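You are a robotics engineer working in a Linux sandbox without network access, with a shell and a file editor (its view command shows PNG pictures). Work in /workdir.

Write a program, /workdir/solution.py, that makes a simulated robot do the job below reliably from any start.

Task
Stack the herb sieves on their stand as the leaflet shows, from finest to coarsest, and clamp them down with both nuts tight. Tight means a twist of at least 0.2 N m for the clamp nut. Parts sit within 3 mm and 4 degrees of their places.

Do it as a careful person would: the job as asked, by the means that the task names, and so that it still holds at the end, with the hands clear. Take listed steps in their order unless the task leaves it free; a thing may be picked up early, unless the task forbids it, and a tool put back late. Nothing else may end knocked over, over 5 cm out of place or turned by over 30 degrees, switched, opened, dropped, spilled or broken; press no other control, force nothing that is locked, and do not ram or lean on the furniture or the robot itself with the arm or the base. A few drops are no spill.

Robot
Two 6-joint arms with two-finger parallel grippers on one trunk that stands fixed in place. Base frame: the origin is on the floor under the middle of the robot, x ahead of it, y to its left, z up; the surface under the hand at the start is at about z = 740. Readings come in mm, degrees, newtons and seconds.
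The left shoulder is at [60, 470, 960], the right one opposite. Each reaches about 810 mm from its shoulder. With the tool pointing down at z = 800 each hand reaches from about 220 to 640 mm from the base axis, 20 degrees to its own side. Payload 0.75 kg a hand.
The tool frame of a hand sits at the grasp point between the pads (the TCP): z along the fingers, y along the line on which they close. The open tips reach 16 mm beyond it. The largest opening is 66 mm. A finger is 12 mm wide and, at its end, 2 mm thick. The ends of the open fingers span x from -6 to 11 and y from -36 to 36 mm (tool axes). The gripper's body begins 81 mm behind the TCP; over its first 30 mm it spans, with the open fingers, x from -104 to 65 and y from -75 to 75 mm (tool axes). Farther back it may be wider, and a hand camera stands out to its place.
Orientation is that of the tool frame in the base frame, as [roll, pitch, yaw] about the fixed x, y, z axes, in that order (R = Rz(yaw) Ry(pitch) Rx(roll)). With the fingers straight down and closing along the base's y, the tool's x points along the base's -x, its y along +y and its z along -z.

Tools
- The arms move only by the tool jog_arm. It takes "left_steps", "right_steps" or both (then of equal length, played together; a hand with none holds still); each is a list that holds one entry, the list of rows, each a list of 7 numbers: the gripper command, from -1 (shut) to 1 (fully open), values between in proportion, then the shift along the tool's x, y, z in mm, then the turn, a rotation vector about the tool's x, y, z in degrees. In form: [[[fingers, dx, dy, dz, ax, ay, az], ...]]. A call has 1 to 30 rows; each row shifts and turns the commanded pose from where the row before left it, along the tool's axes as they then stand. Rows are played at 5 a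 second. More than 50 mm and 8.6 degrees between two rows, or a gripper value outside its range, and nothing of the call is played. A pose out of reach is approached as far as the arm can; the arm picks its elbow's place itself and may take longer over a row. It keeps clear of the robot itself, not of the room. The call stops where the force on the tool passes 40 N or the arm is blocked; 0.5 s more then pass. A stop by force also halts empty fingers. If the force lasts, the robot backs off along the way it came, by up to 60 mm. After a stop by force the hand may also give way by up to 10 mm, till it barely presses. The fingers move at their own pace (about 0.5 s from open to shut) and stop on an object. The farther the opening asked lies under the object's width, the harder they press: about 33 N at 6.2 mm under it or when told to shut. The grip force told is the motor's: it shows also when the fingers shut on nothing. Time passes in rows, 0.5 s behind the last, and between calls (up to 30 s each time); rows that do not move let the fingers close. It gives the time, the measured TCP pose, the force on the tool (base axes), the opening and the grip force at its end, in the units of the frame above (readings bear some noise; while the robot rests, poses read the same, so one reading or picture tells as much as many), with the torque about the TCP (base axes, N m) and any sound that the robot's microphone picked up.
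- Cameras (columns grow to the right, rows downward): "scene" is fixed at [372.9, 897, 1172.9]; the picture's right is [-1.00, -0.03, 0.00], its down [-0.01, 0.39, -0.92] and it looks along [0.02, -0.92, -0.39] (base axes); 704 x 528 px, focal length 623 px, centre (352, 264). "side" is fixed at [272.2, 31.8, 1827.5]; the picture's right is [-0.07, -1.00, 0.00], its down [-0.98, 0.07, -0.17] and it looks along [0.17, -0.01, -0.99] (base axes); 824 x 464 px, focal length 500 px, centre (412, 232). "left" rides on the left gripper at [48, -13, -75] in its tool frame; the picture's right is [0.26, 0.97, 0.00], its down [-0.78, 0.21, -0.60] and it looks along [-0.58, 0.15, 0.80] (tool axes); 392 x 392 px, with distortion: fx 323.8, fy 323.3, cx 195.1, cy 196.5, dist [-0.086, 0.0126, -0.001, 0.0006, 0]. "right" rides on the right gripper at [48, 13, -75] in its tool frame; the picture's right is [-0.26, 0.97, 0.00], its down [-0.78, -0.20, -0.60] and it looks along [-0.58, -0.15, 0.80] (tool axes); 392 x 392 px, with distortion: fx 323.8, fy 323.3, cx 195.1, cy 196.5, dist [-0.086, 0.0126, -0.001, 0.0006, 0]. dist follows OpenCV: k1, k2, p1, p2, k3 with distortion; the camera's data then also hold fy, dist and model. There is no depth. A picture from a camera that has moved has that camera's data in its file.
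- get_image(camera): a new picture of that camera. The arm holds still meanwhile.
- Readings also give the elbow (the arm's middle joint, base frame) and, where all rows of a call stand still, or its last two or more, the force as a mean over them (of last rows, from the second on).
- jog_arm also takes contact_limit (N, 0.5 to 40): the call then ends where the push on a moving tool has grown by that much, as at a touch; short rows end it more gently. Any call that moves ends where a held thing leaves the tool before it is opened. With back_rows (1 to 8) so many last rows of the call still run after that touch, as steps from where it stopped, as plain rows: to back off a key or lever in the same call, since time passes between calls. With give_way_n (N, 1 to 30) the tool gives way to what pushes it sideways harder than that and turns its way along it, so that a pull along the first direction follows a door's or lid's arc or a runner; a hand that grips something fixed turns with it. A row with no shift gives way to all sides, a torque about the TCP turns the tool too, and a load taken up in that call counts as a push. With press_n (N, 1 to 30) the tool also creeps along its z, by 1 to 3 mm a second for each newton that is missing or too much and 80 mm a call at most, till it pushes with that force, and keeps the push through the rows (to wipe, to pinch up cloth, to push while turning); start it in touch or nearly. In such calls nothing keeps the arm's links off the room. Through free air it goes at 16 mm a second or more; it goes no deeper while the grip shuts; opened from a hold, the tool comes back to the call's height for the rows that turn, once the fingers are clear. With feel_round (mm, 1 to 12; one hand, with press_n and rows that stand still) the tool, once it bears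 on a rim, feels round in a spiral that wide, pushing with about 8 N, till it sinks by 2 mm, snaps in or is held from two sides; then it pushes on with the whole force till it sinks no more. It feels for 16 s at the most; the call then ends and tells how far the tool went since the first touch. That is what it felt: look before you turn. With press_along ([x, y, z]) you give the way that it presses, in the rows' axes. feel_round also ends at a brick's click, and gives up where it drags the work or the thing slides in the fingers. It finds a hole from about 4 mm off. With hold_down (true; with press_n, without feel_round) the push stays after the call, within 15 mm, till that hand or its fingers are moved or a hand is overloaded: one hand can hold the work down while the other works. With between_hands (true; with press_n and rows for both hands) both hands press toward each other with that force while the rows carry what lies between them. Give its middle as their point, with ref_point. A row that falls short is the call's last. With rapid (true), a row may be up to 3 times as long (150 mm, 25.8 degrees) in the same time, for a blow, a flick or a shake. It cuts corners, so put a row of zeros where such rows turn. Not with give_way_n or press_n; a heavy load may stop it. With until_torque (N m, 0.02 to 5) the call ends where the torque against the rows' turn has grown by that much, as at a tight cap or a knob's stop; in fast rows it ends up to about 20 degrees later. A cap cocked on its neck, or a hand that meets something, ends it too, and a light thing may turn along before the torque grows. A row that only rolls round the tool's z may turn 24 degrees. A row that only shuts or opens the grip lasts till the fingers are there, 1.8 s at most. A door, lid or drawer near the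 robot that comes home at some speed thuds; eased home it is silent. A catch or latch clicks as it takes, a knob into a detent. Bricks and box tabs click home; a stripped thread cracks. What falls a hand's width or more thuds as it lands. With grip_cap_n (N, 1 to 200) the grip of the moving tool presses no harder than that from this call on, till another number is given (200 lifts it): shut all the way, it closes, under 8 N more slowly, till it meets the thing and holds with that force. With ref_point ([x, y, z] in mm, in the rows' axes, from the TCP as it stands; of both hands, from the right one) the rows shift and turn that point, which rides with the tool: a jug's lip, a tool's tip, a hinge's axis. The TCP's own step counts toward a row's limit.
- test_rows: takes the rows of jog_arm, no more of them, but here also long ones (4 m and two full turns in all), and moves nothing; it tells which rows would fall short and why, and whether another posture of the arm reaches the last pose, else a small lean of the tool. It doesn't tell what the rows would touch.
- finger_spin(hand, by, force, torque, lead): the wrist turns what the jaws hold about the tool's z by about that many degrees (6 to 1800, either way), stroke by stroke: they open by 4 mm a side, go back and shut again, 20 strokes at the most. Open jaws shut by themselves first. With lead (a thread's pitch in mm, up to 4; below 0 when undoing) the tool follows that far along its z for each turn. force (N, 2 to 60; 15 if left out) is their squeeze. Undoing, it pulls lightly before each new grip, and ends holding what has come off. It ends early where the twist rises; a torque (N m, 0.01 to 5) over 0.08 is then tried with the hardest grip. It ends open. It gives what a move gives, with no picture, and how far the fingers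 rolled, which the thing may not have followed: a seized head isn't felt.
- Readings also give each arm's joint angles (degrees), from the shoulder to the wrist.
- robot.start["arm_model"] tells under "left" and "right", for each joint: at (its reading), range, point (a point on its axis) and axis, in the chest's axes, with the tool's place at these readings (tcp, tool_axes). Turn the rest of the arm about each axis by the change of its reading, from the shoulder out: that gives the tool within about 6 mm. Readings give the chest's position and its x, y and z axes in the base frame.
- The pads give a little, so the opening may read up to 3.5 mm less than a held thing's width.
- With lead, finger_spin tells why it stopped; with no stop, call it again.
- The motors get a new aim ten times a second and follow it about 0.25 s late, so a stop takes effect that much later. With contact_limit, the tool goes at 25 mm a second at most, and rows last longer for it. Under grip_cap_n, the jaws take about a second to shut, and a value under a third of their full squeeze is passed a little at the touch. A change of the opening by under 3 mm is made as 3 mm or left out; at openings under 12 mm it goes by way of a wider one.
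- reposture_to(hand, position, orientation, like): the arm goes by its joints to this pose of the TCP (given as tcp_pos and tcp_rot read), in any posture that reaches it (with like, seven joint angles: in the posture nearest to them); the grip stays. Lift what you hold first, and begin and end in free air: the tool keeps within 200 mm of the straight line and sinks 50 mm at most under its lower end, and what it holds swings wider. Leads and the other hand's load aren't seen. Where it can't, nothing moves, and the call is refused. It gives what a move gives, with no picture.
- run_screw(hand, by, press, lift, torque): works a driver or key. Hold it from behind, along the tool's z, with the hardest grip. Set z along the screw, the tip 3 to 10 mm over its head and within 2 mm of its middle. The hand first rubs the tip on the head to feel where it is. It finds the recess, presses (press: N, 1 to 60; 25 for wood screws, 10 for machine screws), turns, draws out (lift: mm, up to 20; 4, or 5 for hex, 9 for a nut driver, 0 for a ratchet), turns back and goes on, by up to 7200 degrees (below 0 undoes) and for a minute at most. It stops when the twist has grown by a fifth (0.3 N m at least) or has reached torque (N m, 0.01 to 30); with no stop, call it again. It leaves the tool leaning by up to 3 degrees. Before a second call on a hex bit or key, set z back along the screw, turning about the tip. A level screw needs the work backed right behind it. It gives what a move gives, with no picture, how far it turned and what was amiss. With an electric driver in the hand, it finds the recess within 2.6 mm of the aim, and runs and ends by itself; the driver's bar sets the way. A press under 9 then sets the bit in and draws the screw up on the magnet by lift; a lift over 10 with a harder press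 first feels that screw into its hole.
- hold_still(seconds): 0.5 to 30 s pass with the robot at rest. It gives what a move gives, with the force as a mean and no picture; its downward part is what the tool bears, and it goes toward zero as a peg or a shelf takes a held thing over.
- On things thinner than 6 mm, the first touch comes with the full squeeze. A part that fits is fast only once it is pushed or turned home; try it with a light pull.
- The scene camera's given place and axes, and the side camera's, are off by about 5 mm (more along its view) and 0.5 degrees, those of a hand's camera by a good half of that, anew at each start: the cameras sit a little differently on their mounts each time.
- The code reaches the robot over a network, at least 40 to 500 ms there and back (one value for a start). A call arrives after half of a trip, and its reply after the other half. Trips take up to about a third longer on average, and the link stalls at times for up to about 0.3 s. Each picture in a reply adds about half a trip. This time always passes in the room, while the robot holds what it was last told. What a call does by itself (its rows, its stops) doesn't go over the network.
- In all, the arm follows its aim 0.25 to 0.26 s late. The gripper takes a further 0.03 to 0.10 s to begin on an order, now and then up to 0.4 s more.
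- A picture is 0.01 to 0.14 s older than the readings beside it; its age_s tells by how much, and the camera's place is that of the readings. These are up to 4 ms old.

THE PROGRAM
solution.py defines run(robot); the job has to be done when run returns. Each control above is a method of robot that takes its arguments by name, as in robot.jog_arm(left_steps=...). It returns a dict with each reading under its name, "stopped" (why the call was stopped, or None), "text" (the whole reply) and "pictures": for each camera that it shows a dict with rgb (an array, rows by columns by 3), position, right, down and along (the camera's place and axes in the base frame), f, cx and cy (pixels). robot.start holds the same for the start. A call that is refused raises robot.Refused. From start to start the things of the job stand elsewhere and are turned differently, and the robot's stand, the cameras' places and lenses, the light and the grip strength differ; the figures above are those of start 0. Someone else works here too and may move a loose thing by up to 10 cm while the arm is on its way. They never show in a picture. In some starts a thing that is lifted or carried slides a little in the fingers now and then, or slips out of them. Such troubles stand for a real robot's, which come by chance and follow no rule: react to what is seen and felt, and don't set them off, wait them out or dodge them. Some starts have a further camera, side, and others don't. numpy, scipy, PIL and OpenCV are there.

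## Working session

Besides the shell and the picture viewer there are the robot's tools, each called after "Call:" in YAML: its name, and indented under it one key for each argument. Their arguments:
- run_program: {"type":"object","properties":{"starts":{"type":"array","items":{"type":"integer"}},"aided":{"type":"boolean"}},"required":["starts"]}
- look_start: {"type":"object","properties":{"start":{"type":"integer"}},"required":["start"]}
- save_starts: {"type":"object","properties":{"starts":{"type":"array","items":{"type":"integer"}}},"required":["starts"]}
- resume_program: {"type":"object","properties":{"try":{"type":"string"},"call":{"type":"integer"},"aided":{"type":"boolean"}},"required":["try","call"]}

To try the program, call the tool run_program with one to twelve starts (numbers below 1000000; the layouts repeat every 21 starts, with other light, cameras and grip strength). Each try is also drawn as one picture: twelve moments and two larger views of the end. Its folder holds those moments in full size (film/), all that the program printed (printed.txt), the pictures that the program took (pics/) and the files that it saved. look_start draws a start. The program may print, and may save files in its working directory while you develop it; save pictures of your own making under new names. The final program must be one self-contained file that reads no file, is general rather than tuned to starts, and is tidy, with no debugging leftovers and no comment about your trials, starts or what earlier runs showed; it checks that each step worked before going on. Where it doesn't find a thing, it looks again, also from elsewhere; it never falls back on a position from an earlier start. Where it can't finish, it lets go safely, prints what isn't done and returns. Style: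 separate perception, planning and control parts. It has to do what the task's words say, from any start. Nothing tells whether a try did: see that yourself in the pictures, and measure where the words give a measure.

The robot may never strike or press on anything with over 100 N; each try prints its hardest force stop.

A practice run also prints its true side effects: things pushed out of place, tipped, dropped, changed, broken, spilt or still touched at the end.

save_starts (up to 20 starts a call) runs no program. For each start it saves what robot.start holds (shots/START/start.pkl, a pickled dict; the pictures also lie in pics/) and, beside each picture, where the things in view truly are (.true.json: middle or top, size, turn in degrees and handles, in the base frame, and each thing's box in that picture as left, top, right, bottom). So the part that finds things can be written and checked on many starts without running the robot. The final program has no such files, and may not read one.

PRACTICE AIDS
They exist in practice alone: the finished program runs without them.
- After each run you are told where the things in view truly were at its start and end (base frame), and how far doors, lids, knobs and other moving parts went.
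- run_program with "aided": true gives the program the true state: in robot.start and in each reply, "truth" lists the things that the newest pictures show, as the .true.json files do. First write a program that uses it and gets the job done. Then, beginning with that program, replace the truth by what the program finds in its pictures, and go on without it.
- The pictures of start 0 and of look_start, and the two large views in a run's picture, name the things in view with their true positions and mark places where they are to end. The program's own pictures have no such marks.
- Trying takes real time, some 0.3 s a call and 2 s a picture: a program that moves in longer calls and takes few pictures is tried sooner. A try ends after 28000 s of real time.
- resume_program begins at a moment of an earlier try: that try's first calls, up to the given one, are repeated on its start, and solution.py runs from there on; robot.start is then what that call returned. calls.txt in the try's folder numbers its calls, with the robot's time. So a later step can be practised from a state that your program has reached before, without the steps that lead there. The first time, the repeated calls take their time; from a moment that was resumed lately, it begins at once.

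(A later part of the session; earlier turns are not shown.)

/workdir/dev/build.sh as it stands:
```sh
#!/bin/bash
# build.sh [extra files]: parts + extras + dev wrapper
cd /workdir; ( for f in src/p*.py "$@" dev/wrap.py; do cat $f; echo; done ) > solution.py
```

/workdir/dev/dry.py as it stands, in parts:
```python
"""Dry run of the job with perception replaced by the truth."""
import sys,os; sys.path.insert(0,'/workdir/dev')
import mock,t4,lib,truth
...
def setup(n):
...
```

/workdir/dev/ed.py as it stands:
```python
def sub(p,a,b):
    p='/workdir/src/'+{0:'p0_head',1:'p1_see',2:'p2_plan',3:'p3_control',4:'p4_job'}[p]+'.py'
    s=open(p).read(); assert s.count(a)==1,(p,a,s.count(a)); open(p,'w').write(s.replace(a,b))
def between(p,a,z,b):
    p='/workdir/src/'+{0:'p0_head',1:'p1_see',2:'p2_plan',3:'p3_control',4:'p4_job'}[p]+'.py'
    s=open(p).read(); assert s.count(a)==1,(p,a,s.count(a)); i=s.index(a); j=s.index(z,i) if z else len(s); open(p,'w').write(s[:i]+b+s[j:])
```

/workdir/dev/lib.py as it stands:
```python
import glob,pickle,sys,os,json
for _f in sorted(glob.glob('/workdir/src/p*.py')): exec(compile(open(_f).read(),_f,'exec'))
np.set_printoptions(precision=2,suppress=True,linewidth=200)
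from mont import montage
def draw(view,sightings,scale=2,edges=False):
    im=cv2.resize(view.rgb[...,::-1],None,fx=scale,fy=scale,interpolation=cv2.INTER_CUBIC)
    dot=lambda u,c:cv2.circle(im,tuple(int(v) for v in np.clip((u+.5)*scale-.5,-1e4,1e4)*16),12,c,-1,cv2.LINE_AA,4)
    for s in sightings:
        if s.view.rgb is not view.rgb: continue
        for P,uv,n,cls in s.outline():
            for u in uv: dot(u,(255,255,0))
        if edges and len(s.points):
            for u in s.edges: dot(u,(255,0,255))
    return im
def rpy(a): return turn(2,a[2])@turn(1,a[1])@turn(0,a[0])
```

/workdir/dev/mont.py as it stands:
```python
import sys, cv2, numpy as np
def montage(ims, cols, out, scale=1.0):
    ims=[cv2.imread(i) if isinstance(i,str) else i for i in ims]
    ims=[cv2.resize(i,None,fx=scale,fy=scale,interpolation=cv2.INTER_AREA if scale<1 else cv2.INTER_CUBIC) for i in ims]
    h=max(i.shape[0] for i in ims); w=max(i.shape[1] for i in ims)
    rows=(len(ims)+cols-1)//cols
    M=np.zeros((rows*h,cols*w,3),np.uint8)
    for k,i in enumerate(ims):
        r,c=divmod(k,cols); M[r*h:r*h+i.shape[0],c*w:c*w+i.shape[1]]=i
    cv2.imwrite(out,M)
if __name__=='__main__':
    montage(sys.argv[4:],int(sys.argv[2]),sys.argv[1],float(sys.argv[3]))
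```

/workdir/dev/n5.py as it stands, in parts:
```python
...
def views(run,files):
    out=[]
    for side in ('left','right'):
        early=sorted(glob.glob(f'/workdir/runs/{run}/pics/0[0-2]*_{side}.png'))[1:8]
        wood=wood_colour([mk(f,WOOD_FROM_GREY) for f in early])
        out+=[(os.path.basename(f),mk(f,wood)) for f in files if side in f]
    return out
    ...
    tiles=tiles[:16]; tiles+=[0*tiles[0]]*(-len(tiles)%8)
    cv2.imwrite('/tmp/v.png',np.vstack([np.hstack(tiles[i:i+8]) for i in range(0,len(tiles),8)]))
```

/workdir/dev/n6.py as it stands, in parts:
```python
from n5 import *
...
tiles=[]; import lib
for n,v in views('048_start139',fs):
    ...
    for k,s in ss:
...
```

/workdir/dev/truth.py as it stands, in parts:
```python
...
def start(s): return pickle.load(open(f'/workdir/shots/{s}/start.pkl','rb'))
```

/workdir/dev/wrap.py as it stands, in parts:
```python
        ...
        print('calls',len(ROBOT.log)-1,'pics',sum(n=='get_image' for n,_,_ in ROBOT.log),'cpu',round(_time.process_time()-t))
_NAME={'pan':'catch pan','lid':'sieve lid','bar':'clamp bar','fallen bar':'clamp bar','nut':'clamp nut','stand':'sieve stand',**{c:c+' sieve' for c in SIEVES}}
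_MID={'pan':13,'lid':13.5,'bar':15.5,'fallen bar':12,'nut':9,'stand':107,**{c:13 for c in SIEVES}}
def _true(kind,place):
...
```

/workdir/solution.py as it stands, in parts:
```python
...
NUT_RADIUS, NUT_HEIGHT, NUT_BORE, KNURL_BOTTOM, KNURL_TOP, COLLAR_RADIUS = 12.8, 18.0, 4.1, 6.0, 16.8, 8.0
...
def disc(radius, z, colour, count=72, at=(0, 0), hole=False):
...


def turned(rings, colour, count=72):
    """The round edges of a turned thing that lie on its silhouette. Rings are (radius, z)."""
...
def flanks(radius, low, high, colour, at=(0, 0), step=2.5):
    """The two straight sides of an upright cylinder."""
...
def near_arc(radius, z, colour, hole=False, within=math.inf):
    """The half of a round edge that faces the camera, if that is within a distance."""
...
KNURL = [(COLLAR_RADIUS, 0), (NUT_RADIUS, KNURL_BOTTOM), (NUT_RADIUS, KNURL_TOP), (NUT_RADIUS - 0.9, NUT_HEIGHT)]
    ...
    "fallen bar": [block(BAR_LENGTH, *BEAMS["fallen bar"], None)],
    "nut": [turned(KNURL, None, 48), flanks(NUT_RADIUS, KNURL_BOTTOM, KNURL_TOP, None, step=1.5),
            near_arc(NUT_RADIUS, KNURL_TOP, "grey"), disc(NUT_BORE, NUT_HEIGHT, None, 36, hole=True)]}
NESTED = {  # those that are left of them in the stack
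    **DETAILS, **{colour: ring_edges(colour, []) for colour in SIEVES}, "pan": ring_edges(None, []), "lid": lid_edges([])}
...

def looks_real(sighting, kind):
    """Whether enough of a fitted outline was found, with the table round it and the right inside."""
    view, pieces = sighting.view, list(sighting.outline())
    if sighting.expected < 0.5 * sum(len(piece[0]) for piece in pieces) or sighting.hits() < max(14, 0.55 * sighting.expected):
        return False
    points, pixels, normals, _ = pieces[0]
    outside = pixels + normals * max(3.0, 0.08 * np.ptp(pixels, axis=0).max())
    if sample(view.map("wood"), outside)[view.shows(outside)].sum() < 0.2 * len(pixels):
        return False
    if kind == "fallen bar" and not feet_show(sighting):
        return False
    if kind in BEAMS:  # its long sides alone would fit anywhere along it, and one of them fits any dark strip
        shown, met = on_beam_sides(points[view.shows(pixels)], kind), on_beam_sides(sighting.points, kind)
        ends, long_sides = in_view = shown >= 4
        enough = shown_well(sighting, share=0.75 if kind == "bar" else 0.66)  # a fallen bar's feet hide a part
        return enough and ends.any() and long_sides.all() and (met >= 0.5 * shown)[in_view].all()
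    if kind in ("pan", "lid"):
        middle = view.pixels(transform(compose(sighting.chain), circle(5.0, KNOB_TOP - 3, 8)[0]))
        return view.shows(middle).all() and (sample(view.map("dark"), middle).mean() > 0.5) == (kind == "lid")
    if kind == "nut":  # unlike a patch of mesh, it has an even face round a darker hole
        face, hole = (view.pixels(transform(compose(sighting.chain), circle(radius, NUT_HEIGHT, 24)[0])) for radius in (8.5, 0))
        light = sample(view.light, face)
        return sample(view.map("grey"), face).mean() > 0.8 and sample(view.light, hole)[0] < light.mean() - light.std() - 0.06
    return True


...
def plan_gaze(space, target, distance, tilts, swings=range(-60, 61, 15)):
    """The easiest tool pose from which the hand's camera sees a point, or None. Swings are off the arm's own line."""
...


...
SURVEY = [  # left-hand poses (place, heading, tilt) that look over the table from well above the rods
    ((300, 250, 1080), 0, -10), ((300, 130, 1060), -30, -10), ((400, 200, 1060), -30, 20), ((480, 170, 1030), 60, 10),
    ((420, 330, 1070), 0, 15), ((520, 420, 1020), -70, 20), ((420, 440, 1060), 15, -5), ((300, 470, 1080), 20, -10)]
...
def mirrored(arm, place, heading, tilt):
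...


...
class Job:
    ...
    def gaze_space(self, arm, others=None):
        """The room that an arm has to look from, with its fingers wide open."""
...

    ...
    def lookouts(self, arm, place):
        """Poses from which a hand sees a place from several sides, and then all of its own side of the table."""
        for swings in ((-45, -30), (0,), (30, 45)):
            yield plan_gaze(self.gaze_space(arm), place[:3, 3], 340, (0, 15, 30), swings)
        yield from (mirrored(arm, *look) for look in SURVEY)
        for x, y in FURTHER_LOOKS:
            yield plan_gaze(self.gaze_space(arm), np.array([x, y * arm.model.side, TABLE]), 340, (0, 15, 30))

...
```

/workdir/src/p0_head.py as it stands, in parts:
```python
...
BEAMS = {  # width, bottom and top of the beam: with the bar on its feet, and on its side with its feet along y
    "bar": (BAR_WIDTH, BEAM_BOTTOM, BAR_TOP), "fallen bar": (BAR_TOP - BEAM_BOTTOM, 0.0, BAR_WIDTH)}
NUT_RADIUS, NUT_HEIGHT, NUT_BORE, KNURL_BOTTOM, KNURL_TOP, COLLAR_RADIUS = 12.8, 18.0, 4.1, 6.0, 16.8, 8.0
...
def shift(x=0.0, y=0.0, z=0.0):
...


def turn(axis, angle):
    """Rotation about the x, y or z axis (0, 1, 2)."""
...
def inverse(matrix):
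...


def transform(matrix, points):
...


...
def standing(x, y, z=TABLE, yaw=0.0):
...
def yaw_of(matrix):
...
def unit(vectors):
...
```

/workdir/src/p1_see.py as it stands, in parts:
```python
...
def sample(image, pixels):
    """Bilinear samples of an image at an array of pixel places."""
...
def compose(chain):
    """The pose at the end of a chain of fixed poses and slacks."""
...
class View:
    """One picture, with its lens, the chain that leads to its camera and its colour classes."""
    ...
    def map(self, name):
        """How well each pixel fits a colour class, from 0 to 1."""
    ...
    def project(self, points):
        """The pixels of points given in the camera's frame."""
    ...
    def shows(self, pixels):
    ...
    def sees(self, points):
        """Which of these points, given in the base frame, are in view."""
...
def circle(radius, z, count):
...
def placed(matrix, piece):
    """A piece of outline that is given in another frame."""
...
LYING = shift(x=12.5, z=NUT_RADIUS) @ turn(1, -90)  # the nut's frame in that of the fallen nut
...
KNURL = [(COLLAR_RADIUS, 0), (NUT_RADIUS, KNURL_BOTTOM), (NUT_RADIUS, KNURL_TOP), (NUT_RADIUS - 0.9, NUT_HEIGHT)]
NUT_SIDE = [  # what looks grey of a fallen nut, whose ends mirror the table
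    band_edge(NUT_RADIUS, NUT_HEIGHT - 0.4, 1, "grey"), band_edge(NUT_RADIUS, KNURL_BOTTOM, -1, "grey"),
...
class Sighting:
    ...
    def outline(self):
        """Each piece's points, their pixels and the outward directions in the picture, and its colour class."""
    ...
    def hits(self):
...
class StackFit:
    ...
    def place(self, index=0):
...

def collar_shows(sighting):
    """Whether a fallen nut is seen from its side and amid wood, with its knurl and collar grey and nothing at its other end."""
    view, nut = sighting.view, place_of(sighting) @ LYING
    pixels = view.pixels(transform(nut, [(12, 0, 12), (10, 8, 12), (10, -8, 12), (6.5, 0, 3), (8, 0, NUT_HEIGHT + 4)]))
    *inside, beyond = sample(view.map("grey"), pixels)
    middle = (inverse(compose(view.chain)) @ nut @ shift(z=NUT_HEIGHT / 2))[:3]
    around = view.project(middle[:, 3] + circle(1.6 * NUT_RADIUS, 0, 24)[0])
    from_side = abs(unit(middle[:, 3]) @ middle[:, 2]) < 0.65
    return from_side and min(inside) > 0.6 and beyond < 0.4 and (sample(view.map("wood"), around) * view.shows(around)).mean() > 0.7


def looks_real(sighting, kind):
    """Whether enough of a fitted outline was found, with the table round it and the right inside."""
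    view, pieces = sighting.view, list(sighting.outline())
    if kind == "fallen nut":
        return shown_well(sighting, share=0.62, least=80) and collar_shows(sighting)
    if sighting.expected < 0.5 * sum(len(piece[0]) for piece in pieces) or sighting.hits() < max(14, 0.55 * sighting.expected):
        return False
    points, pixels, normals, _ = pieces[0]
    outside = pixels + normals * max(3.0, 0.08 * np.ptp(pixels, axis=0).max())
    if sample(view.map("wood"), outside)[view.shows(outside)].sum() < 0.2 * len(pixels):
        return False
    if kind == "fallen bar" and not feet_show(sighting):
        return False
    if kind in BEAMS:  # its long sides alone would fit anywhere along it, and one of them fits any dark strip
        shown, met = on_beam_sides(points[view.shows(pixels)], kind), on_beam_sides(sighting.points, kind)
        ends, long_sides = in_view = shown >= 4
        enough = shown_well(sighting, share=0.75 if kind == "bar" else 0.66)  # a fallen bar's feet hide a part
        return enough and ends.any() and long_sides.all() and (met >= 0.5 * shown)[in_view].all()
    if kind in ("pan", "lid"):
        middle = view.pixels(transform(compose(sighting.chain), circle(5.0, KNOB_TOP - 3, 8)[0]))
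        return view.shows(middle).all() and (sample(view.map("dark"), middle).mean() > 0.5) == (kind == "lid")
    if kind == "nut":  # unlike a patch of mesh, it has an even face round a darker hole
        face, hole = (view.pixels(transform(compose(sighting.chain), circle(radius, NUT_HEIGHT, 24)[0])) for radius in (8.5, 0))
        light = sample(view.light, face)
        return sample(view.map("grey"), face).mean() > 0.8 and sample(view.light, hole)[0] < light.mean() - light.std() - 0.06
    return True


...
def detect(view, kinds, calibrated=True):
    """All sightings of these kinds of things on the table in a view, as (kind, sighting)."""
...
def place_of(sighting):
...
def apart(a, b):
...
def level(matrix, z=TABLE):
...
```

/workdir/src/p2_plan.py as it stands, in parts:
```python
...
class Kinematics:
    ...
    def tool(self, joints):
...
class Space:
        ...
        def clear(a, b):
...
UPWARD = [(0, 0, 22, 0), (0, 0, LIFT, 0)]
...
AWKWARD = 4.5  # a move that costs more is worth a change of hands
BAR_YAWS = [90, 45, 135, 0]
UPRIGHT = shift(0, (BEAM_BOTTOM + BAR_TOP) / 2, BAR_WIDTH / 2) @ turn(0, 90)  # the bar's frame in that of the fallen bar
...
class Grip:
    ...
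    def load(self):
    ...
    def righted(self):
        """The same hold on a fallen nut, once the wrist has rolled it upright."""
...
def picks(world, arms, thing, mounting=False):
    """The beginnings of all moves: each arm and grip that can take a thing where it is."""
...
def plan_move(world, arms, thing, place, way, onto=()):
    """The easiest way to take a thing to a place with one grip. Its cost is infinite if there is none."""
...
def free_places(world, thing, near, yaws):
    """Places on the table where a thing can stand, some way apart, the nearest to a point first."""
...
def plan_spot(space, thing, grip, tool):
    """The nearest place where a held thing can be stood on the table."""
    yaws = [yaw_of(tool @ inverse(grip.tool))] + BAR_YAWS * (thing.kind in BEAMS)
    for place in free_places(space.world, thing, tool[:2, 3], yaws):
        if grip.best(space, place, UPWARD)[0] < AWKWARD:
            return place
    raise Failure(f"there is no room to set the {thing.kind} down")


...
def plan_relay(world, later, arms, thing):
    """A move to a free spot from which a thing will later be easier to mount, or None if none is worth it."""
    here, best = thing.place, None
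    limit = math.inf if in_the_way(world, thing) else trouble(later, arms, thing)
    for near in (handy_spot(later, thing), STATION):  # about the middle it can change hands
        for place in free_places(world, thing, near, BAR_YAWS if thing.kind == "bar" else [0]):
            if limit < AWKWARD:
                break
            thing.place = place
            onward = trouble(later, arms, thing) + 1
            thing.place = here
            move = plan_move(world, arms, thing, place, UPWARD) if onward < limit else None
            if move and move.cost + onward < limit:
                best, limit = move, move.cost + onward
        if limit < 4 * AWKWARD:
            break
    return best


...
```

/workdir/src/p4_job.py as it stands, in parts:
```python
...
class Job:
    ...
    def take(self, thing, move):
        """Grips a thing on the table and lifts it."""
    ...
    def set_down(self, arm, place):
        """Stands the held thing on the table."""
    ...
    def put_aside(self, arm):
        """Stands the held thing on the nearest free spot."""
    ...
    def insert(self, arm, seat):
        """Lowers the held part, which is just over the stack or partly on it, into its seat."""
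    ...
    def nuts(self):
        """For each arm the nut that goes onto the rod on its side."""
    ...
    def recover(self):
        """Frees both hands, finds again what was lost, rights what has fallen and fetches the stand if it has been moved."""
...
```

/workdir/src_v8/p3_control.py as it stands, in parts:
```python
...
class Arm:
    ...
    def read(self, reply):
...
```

```bash
cd /workdir/dev; cat > /tmp/e.py <<'P'
import sys; sys.path.insert(0,'/workdir/dev')
from ed import *
sub(2,'BAR_YAWS if thing.kind == "bar" else [0]):','YAWS.get(thing.kind, [0])):')
sub(2,'BAR_YAWS = [90, 45, 135, 0]','YAWS = {"fallen nut": [0, -60, 60], **{kind: [90, 45, 135, 0] for kind in BEAMS}}  # how things may be turned on the table')
sub(2,'+ BAR_YAWS * (thing.kind in BEAMS)','+ YAWS.get(thing.kind, [])')
P
python3 /tmp/e.py
cat > nuthook.py <<'P'
# dev: lay a nut on its side, then let the job recover
def _nuts():
    ROBOT.get_image(camera='side' if 'side' in ROBOT.start['pictures'] else 'scene')
    return [(t['centre'],t['tilt']) for t in ROBOT.truth or [] if t['name']=='clamp nut']
def lay(s,which,spin):
    nut=list(s.nuts().values())[which]
    for _ in range(2):
        ms=[m for m in picks(s.world,s.arms,nut) if m.grip.tilt>50]
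        if ms: break
        mv=next((m for p in free_places(s.world,nut,(470,130*np.sign(nut.place[1,3])),[0])[:8] for m in [plan_move(s.world,s.arms,nut,p,UPWARD)] if m.cost<9),None)
        if not mv: return print('cannot lay')
        s.take(nut,mv); s.set_down(mv.arm,mv.drop@inverse(mv.grip.tool))
    else: return print('cannot lay')
    m=min(ms,key=lambda m:m.cost); s.take(nut,m); g=m.grip.righted(); g.tool=LYING@turn(2,180)@m.grip.tool
    s.held[m.arm]=nut,g; ih=s.in_hand; s.in_hand=lambda a:inverse(g.tool)
    s.put_aside(m.arm); del s.in_hand
    nut.place=level(m.arm.tool()@inverse(g.tool)); nut.kind='fallen nut'
    print(len(ROBOT.log)-1,'LAID',nut.place[:2,3],round(yaw_of(nut.place)),_nuts())
    if spin:
        ms=[plan_move(s.world,s.arms,nut,nut.place@turn(2,a),UPWARD) for a in (spin,-spin)]; m=min(ms,key=lambda m:m.cost)
        if m.cost<99:
            s.take(nut,m); s.set_down(m.arm,m.drop@inverse(m.grip.tool)); print(len(ROBOT.log)-1,'SPUN',round(yaw_of(nut.place)),_nuts())
    nut.kind,nut.lost='nut',True
def told(s): print(len(ROBOT.log)-1,'NOW',[t.place[:2,3] for t in s.nuts().values()],_nuts())
_spot=Job.spot
def spot(s,arm,thing):
    r=_spot(s,arm,thing); print(len(ROBOT.log)-1,'spot',r,thing.kind,thing.place[:2,3],round(yaw_of(thing.place)),end='; '); return r
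Job.lay,Job.told,Job.spot=lay,told,spot
TRIES=2
Job.steps=lambda s:[('survey',s.survey),('lay',s.lay,0,0),('told',s.told),('lay',s.lay,1,140),('told',s.told)]
P
cat > n8.py <<'P'
import dry,lib
from lib import *
np.set_printoptions(precision=0,legacy='1.25')
G=lib.__dict__; exec(open('nuthook.py').read(),G); G['_nuts']=lambda:''
class ROB: log=[]
G['ROBOT']=ROB
for n in map(int,sys.argv[1:]):
    job,calls,notes=dry.setup(n); job.rig.robot.Refused=KeyboardInterrupt; job.search=lambda t:None
    grasp=job.grasp
    def g(arm,thing,grip,tool): job._w=grip.width; grasp(arm,thing,grip,tool)
    job.grasp=g
    for w,sp in ((0,0),(1,140)):
        job.in_hand=lambda a:inverse(job.held[a][1].tool); nut=list(job.nuts().values())[w]
        ih=job.in_hand; Job.in_hand=lambda s,a:inverse(s.held[a][1].tool)
        try:
            job.lay(w,sp)
            if nut.lost: nut.kind='fallen nut'; job.recover()
            print(n,notes); notes.clear()
        except Failure as f: print(n,'FAIL',f); break
P
(timeout 100 python3 n8.py 13 5 8 > /tmp/a.txt 2>&1 &) ; timeout 100 python3 n8.py 3 10 2; sleep 2; cat /tmp/a.txt; python3 - <<'P'
from n5 import *
fs=[f for f in sorted(glob.glob('/workdir/runs/048_start139/pics/*.png')) if 590<int(os.path.basename(f)[:3])<627]
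import lib
for n,v in views('048_start139',fs):
    real=lib.looks_real; lib.looks_real=lambda *a:True
    ss=detect(v,['fallen nut']); lib.looks_real=real
    for k,s in ss:
        if math.dist(place_of(s)[:2,3],(541,181))<40:
            view,nut=v,place_of(s)@LYING
            pixels = view.pixels(transform(nut, [(12, 0, 12), (10, 8, 12), (10, -8, 12), (6.5, 0, 3), (8, 0, NUT_HEIGHT + 4)]))
            middle = (inverse(compose(view.chain)) @ nut @ shift(z=NUT_HEIGHT / 2))[:3]
            around = view.project(middle[:, 3] + circle(1.6 * NUT_RADIUS, 0, 24)[0])
            print(n,sample(view.map("grey"), pixels),round(unit(middle[:, 3]) @ middle[:, 2],2),(sample(view.map("wood"), around) * view.shows(around)).mean())
P
```

```text
cannot lay
3 []
-1 LAID [ 460. -130.] -8 
-1 SPUN 132 
3 ['carry fallen nut right 0 [ 400. -190.]', 'righting right 51 2.2291563156065592 [ 400. -190.] -59.99999999999999']
-1 LAID [410. 100.] 56 
10 ['carry fallen nut left 0 [500. 190.]', 'righting left 51 2.7591258346157836 [500. 190.] 59.99999999999999']
-1 LAID [ 600. -440.] 88 
-1 SPUN -52 
10 ['righting right 51 2.4959094269906794 [ 600. -440.] -51.970707819254365']
-1 LAID [520. 330.] -120 
2 ['righting left 51 2.158396401897697 [520. 330.] -119.98910551182851']
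cannot lay
2 []
592_left.png [1.   1.   0.73 1.   0.  ] -0.02 1.0
594_left.png [1.   1.   0.93 1.   0.  ] -0.24 1.0
596_left.png [1.   1.   0.94 1.   0.  ] -0.42 1.0
598_left.png [1.   1.   0.53 1.   0.  ] -0.34 1.0
600_left.png [1.   1.   0.48 1.   0.  ] -0.49 1.0
602_left.png [1.   1.   0.57 1.   0.  ] -0.32 1.0
604_left.png [1. 1. 1. 1. 1.] -0.32 0.41666666
606_left.png [1.   1.   0.76 1.   0.  ] -0.11 1.0
608_left.png [1.   0.   1.   1.   0.52] -0.55 1.0
617_left.png [1.   1.   0.03 1.   0.  ] -0.4 1.0
623_left.png [1.   1.   0.37 1.   0.  ] -0.1 1.0
625_left.png [1.   1.   0.57 1.   0.  ] -0.46 1.0
```

```bash
cd /workdir; cat /tmp/a.txt; sed -i 's/\[(12, 0, 12), (10, 8, 12), (10, -8, 12), (6.5, 0, 3)/[(12, 4, 12), (12, -4, 12), (6.5, 0, 3)/' src/p1_see.py; (cd dev; python3 n6.py | awk '$(NF-1)=="True"'); dev/build.sh dev/nuthook.py; python3 -m py_compile solution.py
```

```text
-1 LAID [540. 200.] -72 
13 ['righting left 51 2.768730970407235 [540. 200.] -71.99063028427602']
-1 LAID [ 600. -260.] 88 
-1 SPUN -52 
13 ['righting right 51 4.073320887493169 [ 600. -260.] -52.01262981161463']
-1 LAID [390.  -0.] 32 
5 ['carry fallen nut right 10 [ 371. -132.]', 'righting right 51 2.1717388928756423 [ 370. -130.] -59.99999999999999']
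-1 LAID [ 620. -300.] 56 
-1 SPUN -84 
5 ['carry fallen nut right 20 [ 479. -388.]', 'righting right 51 2.533673963694792 [ 480. -390.] -59.99999999999999']
-1 LAID [400.  90.] 24 
8 ['righting right 51 3.6671564948143347 [400.  90.] 24.00442306310693']
-1 LAID [ 520. -420.] 128 
-1 SPUN -92 
8 ['righting right 51 2.2043275431688736 [ 520. -420.] -91.98520106523581']
592_left.png [529. 182. 740.] 41 121 171 True True
594_left.png [534. 180. 740.] 40 117 171 True True
596_left.png [541. 180. 740.] 39 122 170 True True
598_left.png [531. 172. 740.] 39 118 171 True True
600_left.png [544. 172. 740.] 40 114 172 True True
602_left.png [539. 187. 740.] 40 116 171 True True
606_left.png [520. 191. 740.] 41 111 172 True True
623_left.png [528. 181. 739.] 39 123 171 True True
625_left.png [543. 179. 740.] 39 117 171 True True
```

Call:
run_program:
  starts: [10,13]
  aided: true

```text
start 10: the program ran to its end; ended at 182 s after 80 calls; force stops 0; side effects: none; picture: runs/049_start10/film.png
truly, at the start (base frame, mm): catch pan middle [378.0, -319.0, 753.0], turned -68.0 degrees; green sieve middle [385.0, 6.0, 753.0], turned 20.0 degrees; red sieve middle [391.0, 191.0, 753.0], turned 80.0 degrees; blue sieve middle [574.0, -215.0, 753.0], turned 176.0 degrees; yellow sieve middle [522.0, 318.0, 753.0], turned 38.0 degrees; purple sieve middle [673.0, 117.0, 753.0], turned 88.0 degrees; orange sieve middle [488.0, -520.0, 753.0], turned 82.0 degrees; sieve lid middle [673.0, -241.0, 753.0], turned 92.0 degrees; clamp bar middle [415.0, -173.0, 755.0], turned 38.0 degrees; clamp nut middle [420.0, 105.0, 749.0], turned -158.0 degrees; clamp nut middle [598.0, -443.0, 749.0], turned -168.0 degrees; sieve stand middle [570.0, -70.0, 847.0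], turned -90.0 degrees
truly, at the end (base frame, mm): catch pan middle [378.0, -319.0, 753.0], turned -68.0 degrees; green sieve middle [385.0, 6.0, 753.0], turned 20.0 degrees; red sieve middle [391.0, 191.0, 753.0], turned 80.0 degrees; blue sieve middle [574.0, -215.0, 753.0], turned 176.0 degrees; yellow sieve middle [522.0, 318.0, 753.0], turned 38.0 degrees; purple sieve middle [673.0, 117.0, 753.0], turned 88.0 degrees; orange sieve middle [488.0, -520.0, 753.0], turned 82.0 degrees; sieve lid middle [673.0, -241.0, 753.0], turned 92.0 degrees; clamp bar middle [415.0, -173.0, 755.0], turned 38.0 degrees; clamp nut middle [408.0, 108.0, 753.0], turned 147.0 degrees; clamp nut middle [598.0, -443.0, 749.0], turned -168.0 degrees; sieve stand middle [570.0, -70.0, 847.0], turned -90.0 degrees
50 spot True bar [ 416.2 -174.8] 37; 67 LAID [409.2 101.3] 56 [([408.0, 108.0, 753.0], 90), ([598.0, -443.0, 749.0], 0)]
71 spot False nut [409.2 101.3] 56; 73 spot False nut [409.2 101.3] 56; 75 spot True fallen nut [407.9 100.3] 54; world)
    ~~~~~~~~~~~~~~~^^^^^^^^^^^^^^^^^^^
  File "solution.py", line 2256, in make_handy
    self.take(thing, move)
    ~~~~~~~~~^^^^^^^^^^^^^
  File "solution.py", line 2009, in take
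    if not self.confirm(arm, thing):
           ~~~~~~~~~~~~^^^^^^^^^^^^
  File "solution.py", line 1943, in confirm
    report("confirm", thing.kind, [sighting], place_of(sighting))
    ~~~~~~^^^^^^^^^^^^^^^^^^^^^^^^^^^^^^^^^^^^^^^^^^^^^^^^^^^^^^^
  File "solution.py", line 2600, in report
    e,t=_true(kind,place); line=f'  {tag} {kind} '+' '.join(f'{s.hits()}/{s.expected}' for s in sightings[:1])+f' all {sum(s.hits() for s in sightings)}/{sum(s.expected for s in sightings)}'
        ~~~~~^^^^^^^^^^^^
  File "solution.py", line 2596, in _true
    c=transform(place,[0,0,_MID[kind]]); T=[t for t in ROBOT.truth or [] if t['name']==_NAME[kind]]
                           ~~~~^^^^^^
KeyError: 'fallen nut'

calls 80 pics 34 cpu 58

start 13: the program ran to its end; ended at 387 s after 194 calls; force stops 0; side effects: none; picture: runs/049_start13/film.png
truly, at the start (base frame, mm): catch pan middle [359.0, -307.0, 753.0], turned -62.0 degrees; green sieve middle [273.0, 175.0, 753.0], turned 53.0 degrees; red sieve middle [343.0, 336.0, 753.0], turned -119.0 degrees; blue sieve middle [601.0, -144.0, 753.0], turned -79.0 degrees; yellow sieve middle [591.0, 345.0, 753.0], turned 117.0 degrees; purple sieve middle [657.0, 136.0, 753.0], turned 95.0 degrees; orange sieve middle [316.0, -62.0, 753.0], turned 168.0 degrees; sieve lid middle [441.0, -165.0, 753.0], turned -172.0 degrees; clamp bar middle [432.0, 32.0, 755.0], turned -87.0 degrees; clamp nut middle [541.0, 195.0, 749.0], turned 52.0 degrees; clamp nut middle [600.0, -256.0, 749.0], turned 47.0 degrees; sieve stand middle [520.0, 30.0, 847.0], turned -90.0 degrees; leaflet middle [798.0, -158.0, 873.0], turned -81.0 degrees
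truly, at the end (base frame, mm): catch pan middle [359.0, -307.0, 753.0], turned -62.0 degrees; green sieve middle [273.0, 175.0, 753.0], turned 53.0 degrees; red sieve middle [343.0, 336.0, 753.0], turned -119.0 degrees; blue sieve middle [601.0, -144.0, 753.0], turned -79.0 degrees; yellow sieve middle [591.0, 345.0, 753.0], turned 117.0 degrees; purple sieve middle [657.0, 136.0, 753.0], turned 95.0 degrees; orange sieve middle [316.0, -62.0, 753.0], turned 168.0 degrees; sieve lid middle [441.0, -165.0, 753.0], turned -172.0 degrees; clamp bar middle [432.0, 32.0, 755.0], turned -87.0 degrees; clamp nut middle [540.0, 205.0, 753.0], turned -169.0 degrees; clamp nut middle [600.0, -256.0, 749.0], turned 47.0 degrees
749.0], 0)]
70 spot False nut [539.6 200.5] -80; 72 spot False nut [539.6 200.5] -80; 74 spot False nut [539.6 200.5] -80; 76 spot False nut [539.6 200.5] -80; 78 spot False nut [539.6 200.5] -80; 80 spot False nut [539.6 200.5] -80; 82 spot False nut [539.6 200.5] -80; 84 spot False nut [539.6 200.5] -80; 86 spot False nut [539.6 200.5] -80; 88 spot False nut [539.6 200.5] -80; 90 spot False nut [539.6 200.5] -80; 92 spot False nut [539.6 200.5] -80; 94 spot False nut [539.6 200.5] -80; 96 spot False nut [539.6 200.5] -80; 98 spot False nut [539.6 200.5] -80; 100 spot False nut [539.6 200.5] -80; 102 spot False nut [539.6 200.5] -80; 104 spot False nut [539.6 200.5] -80; 106 spot False nut [539.6 200.5] -80; 108 spot False nut [539.6 200.5] -80; 110 spot False nut [539.6 200.5] -80; 112 spot False nut [539.6 200.5] -80; 114 spot False nut [539.6 200.5] -80; 116 spot False nut [539.6 200.5] -80; 118 spot False nut [539.6 200.5] -80; 120 spot False nut [539.6 200.5] -80; 122 spot False nut [539.6 200.5] -80; 124 spot False nut [539.6 200.5] -80; 126 spot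 False nut [539.6 200.5] -80; 128 spot False nut [539.6 200.5] -80; 130 spot False nut [539.6 200.5] -80; Trying again, because the nut is not to be found.
132 spot False nut [539.6 200.5] -80; 134 spot False nut [539.6 200.5] -80; 136 spot False nut [539.6 200.5] -80; 138 spot False nut [539.6 200.5] -80; 140 spot False nut [539.6 200.5] -80; 142 spot False nut [539.6 200.5] -80; 144 spot False nut [539.6 200.5] -80; 146 spot False nut [539.6 200.5] -80; 148 spot False nut [539.6 200.5] -80; 150 spot False nut [539.6 200.5] -80; 152 spot False nut [539.6 200.5] -80; 154 spot False nut [539.6 200.5] -80; 156 spot False nut [539.6 200.5] -80; 158 spot False nut [539.6 200.5] -80; 160 spot False nut [539.6 200.5] -80; 162 spot False nut [539.6 200.5] -80; 164 spot False nut [539.6 200.5] -80; 166 spot False nut [539.6 200.5] -80; 168 spot False nut [539.6 200.5] -80; 170 spot False nut [539.6 200.5] -80; 172 spot False nut [539.6 200.5] -80; 174 spot False nut [539.6 200.5] -80; 176 spot False nut [539.6 200.5] -80; 178 spot False nut [539.6 200.5] -80; 180 spot False nut [539.6 200.5] -80; 182 spot False nut [539.6 200.5] -80; 184 spot False nut [539.6 200.5] -80; 186 spot False nut [539.6 200.5] -80; 188 spot False nut [539.6 200.5] -80; 190 spot False nut [539.6 200.5] -80; 192 spot False nut [539.6 200.5] -80; Stopped because the nut is not to be found. Not done: told, lay, told.
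calls 194 pics 91 cpu 102
```

```bash
cd /workdir/dev; sed -i "s/'nut':'clamp nut','stand'/'nut':'clamp nut','fallen nut':'clamp nut','stand'/; s/'nut':9,'stand'/'nut':9,'fallen nut':13,'stand'/" wrap.py
cat > n9.py <<'P'
from n5 import *
import lib
tiles=[]
for run,lo,hi,at in (('049_start13',69,112,(540,205)),('049_start10',70,81,(408,108))):
  fs=[f for f in sorted(glob.glob(f'/workdir/runs/{run}/pics/*.png')) if lo<int(os.path.basename(f)[:3])<hi and 's' not in os.path.basename(f)]
  for n,v in views(run,fs):
    real=lib.looks_real; lib.looks_real=lambda *a:True
    ss=detect(v,['fallen nut']); lib.looks_real=real
    ss=[s for k,s in ss if math.dist(place_of(s)[:2,3],at)<50]
    g=place_of(ss[0]) if ss else standing(*at)
    if not v.sees(transform(g,[(0,0,12)]))[0]: continue
    u=v.pixels(transform(g,(0,0,12.8))); M=np.array([[5,0,100-5*u[0]],[0,5,100-5*u[1]]])
    w=lambda im:cv2.warpAffine(im,M,(200,200),flags=cv2.INTER_CUBIC)
    t=w(v.rgb[...,::-1]); m=w(np.dstack([v.map('dark'),v.map('grey'),v.map('wood')])*255).clip(0,255).astype(np.uint8)
    for s in ss:
        ok=real(s,'fallen nut'); nut=g@LYING
        pixels = v.pixels(transform(nut, [(12, 4, 12), (12, -4, 12), (6.5, 0, 3), (8, 0, NUT_HEIGHT + 4)]))
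        middle = (inverse(compose(v.chain)) @ nut @ shift(z=NUT_HEIGHT / 2))[:3]
        around = v.project(middle[:, 3] + circle(1.6 * NUT_RADIUS, 0, 24)[0])
        print(n,g[:3,3].round(),round(yaw_of(g)),s.hits(),s.expected,ok,sample(v.map("grey"), pixels),round(unit(middle[:, 3]) @ middle[:, 2],2),(sample(v.map("wood"), around) * v.shows(around)).mean())
        for _,uv,_,_ in s.outline():
            for p in uv: cv2.circle(m,tuple(int(x) for x in M@[*p,1]),1,(255,255,255) if ok else (255,0,0),-1)
    cv2.putText(t,n[:5],(2,14),0,.5,(255,255,255)); tiles.append(np.vstack([t,m]))
tiles=tiles[:24]; tiles+=[0*tiles[0]]*(-len(tiles)%8)
cv2.imwrite('/tmp/v.png',np.vstack([np.hstack(tiles[i:i+8]) for i in range(0,len(tiles),8)]))
P
python3 n9.py; head -c 400 ../runs/049_start13/printed.txt
```

```text
086_left.png [530. 213. 740.] -83 97 171 False [1.   1.   1.   0.55] -0.35 1.0
088_left.png [535. 211. 740.] -39 91 169 False [1.   1.   1.   0.59] -0.41 1.0
090_left.png [543. 212. 740.] -87 101 171 False [1. 1. 1. 0.] 0.09 1.0
093_left.png [529. 204. 740.] -34 90 174 False [1.   1.   1.   0.98] -0.52 1.0
095_left.png [543. 194. 740.] 53 82 171 False [1.   0.3  1.   0.04] -0.44 0.875
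097_left.png [543. 217. 740.] -85 99 172 False [1. 1. 1. 0.] -0.09 1.0
100_left.png [539. 222. 740.] -85 105 170 False [1. 1. 1. 0.] 0.25 1.0
102_left.png [524. 223. 740.] -82 103 174 False [1.   1.   1.   0.16] -0.3 1.0
104_left.png [519. 218. 740.] -115 109 171 False [1.  1.  1.  0.8] -0.56 1.0
48 spot True pan [ 357.8 -312.9] 0; 50 spot True lid [ 442.8 -172.2] 0; 66 LAID [539.6 200.5] -80 [([540.0, 205.0, 753.0], 90), ([600.0, -256.0, 749.0], 0)]
70 spot False nut [539.6 200.5] -80; 72 spot False nut [539.6 200.5] -80; 74 spot False nut [539.6 200.5] -80; 76 spot False nut [539.6 200.5] -80; 78 spot False nut [539.6 200.5] -80; 80 spot False nut [539.6 200.5] -80; 82 spot False nut [53
```

View /tmp/v.png

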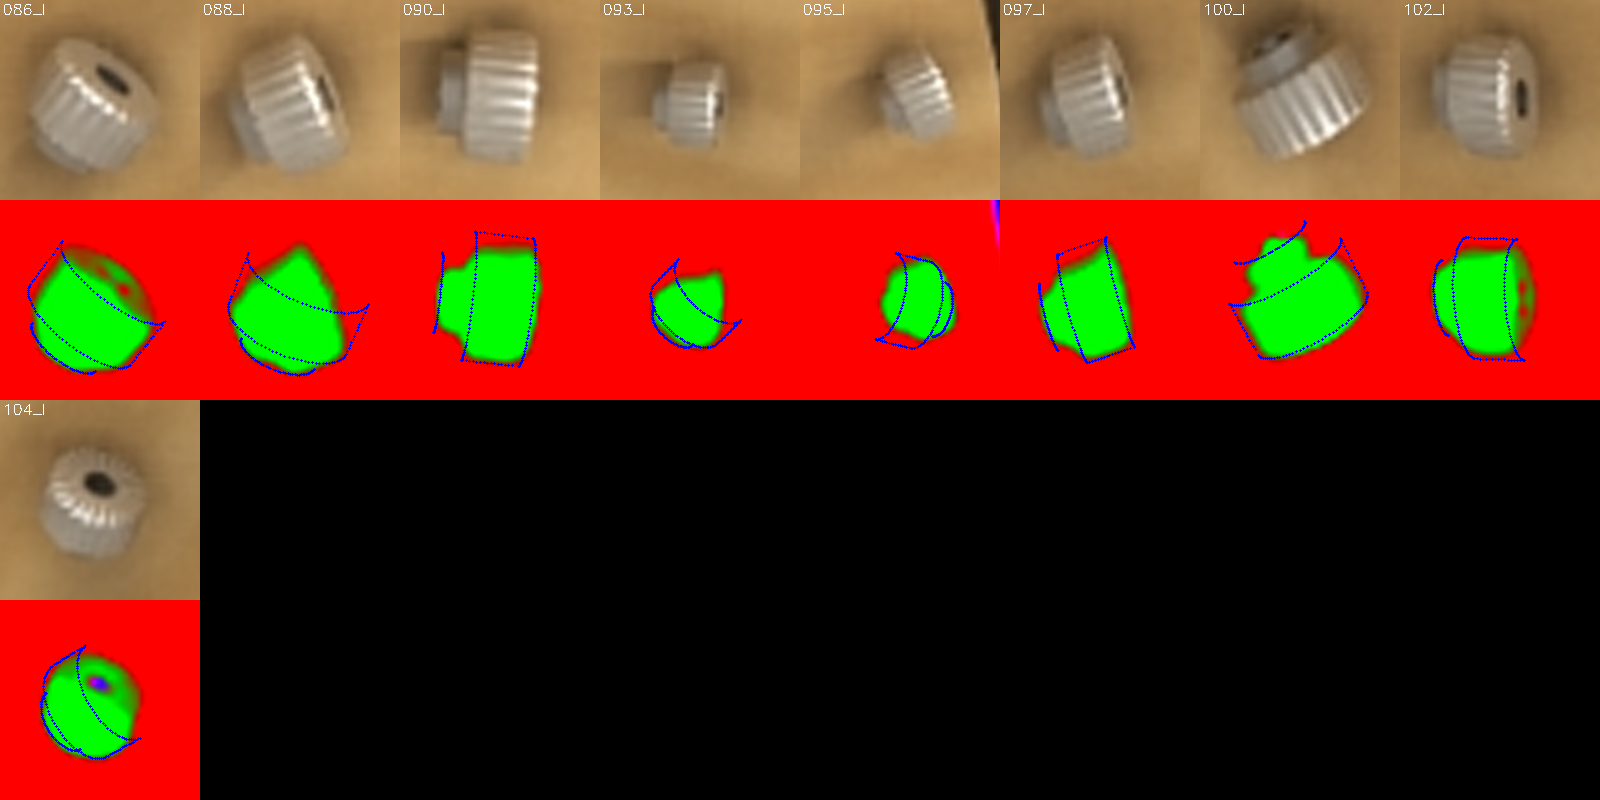

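```bash
cd /workdir/dev; cat > /tmp/e.py <<'P'
import sys; sys.path.insert(0,'/workdir/dev')
from ed import *
between(1,'def collar_shows(sighting):','def looks_real','''def collar_shows(sighting):
    """Whether a fallen nut is seen side on and amid wood, with a grey knurl and a narrower collar at just one end."""
    view, nut = sighting.view, place_of(sighting) @ LYING
    inside, outside = (sample(view.map("grey"), view.pixels(transform(nut, points))) for points in (
        [(12, 4, 12), (12, -4, 12), (6.5, 0, 3)], [(0, 12, 1), (0, -12, 1), (8, 0, NUT_HEIGHT + 5)]))
    middle = (inverse(compose(view.chain)) @ nut @ shift(z=NUT_HEIGHT / 2))[:3]
    around = view.project(middle[:, 3] + circle(1.6 * NUT_RADIUS, 0, 24)[0])
    amid_wood = (sample(view.map("wood"), around) * view.shows(around)).mean() > 0.7
    return abs(unit(middle[:, 3]) @ middle[:, 2]) < 0.36 and amid_wood and inside.min() > 0.6 and outside.max() < 0.5


''')
sub(1,'share=0.62, least=80) and collar_shows','share=0.54, least=80) and collar_shows')
between(1,'''    "nut": [turned(KNURL, None, 48)''','NESTED = {','''    "nut": NUT_EDGES + [near_arc(NUT_RADIUS, KNURL_TOP, "grey")], "fallen nut": [placed(LYING, piece) for piece in NUT_EDGES]}
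''')
sub(1,'''NUT_SIDE = [  # what looks grey of a fallen nut, whose ends mirror the table''','''NUT_EDGES = [turned(KNURL, None, 48), flanks(NUT_RADIUS, KNURL_BOTTOM, KNURL_TOP, None, step=1.5),
             disc(NUT_BORE, NUT_HEIGHT, None, 36, hole=True)]
NUT_SIDE = [  # what looks grey of a fallen nut, whose ends mirror the table''')
sub(4,'''from several sides, and then all''','''from several sides and from above, and then all''')
sub(4,'''        yield from (mirrored(arm, *look) for look in SURVEY)
''','''        for tilt in (-22, -8):
            yield plan_gaze(self.gaze_space(arm), place[:3, 3], 280, (tilt,))
        yield from (mirrored(arm, *look) for look in SURVEY)
''')
P
python3 /tmp/e.py; sed -i 's/(8, 0, NUT_HEIGHT + 4)\]/(8, 0, NUT_HEIGHT + 5),(0,12,1),(0,-12,1)]/' n9.py; python3 n9.py; python3 n6.py | awk '$(NF-1)=="True"'; cat c2.py; sed -i "s/print(len(ROBOT.log)-1,'spot',r,.*end='; ')/r and print(len(ROBOT.log)-1,'spot',thing.kind,thing.place[:2,3],round(yaw_of(thing.place)))/; s/^TRIES=2/TRIES=2; FURTHER_LOOKS=[]/" nuthook.py; cd ..; dev/build.sh dev/nuthook.py; python3 -m py_compile solution.py
```

```text
086_left.png [530. 213. 740.] -83 97 171 True [1.   1.   1.   0.27 0.02 0.  ] -0.35 1.0
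088_left.png [535. 211. 740.] -39 91 169 False [1.   1.   1.   0.33 0.01 0.  ] -0.41 1.0
090_left.png [543. 212. 740.] -87 101 171 True [1. 1. 1. 0. 0. 0.] 0.09 1.0
093_left.png [529. 204. 740.] -34 90 174 False [1.   1.   1.   0.92 0.25 0.  ] -0.52 1.0
095_left.png [543. 194. 740.] 53 82 171 False [1.   0.3  1.   0.   0.   0.09] -0.44 0.875
097_left.png [543. 217. 740.] -85 99 172 True [1. 1. 1. 0. 0. 0.] -0.09 1.0
100_left.png [539. 222. 740.] -85 105 170 True [1. 1. 1. 0. 0. 0.] 0.25 1.0
102_left.png [524. 223. 740.] -82 103 174 True [1.   1.   1.   0.01 0.05 0.  ] -0.3 1.0
104_left.png [519. 218. 740.] -115 109 171 False [1.   1.   1.   0.73 0.95 0.  ] -0.56 1.0
592_left.png [529. 182. 740.] 41 121 171 True True
594_left.png [534. 180. 740.] 40 117 171 True True
598_left.png [531. 172. 740.] 39 118 171 True True
602_left.png [539. 187. 740.] 40 116 171 True True
606_left.png [520. 191. 740.] 41 111 172 True True
623_left.png [528. 181. 739.] 39 123 171 True True
from lib import *
import time
D=pickle.load(open('/tmp/barviews.pkl','rb')); t0=time.process_time(); n=0
for run,i,p,wood,h,m,op,T in [d for d in D if d[7]]:
    v=View(p,wood,[h],[m],op)
    f=detect(v,['fallen bar'])
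    if f:
        up=detect(v,['bar']); s=f[0][1]; P=place_of(s); e=inverse(P)@compose(v.chain)[:,3]
        print(run,i,'both' if up else 'ONLY',P[:3,3].round(),T and T['centre'],s.hits(),s.expected,'across',round(math.degrees(math.atan2(e[1],e[2]))),flush=True)
print(len(D),'cpu',time.process_time()-t0)
```

```bash
cd /workdir/dev; cat > n10.py <<'P'
from lib import *
import time
D=pickle.load(open('/tmp/barviews.pkl','rb')); t0=time.process_time(); n=0
for run,i,p,wood,h,m,op,T in D[::2]:
    v=View(p,wood,[h],[m],op); n+=1
    for k,s in detect(v,['fallen nut']):
        up=[x for _,x in detect(v,['nut']) if apart(place_of(x),place_of(s))<20]; P=place_of(s)
        print(run,i,'both' if up else 'ONLY',P[:3,3].round(),s.hits(),s.expected,flush=True)
print(n,'cpu',time.process_time()-t0)
P
(timeout 420 python3 n10.py > /tmp/n10.txt 2>&1 &); echo started
```

```text
started
```

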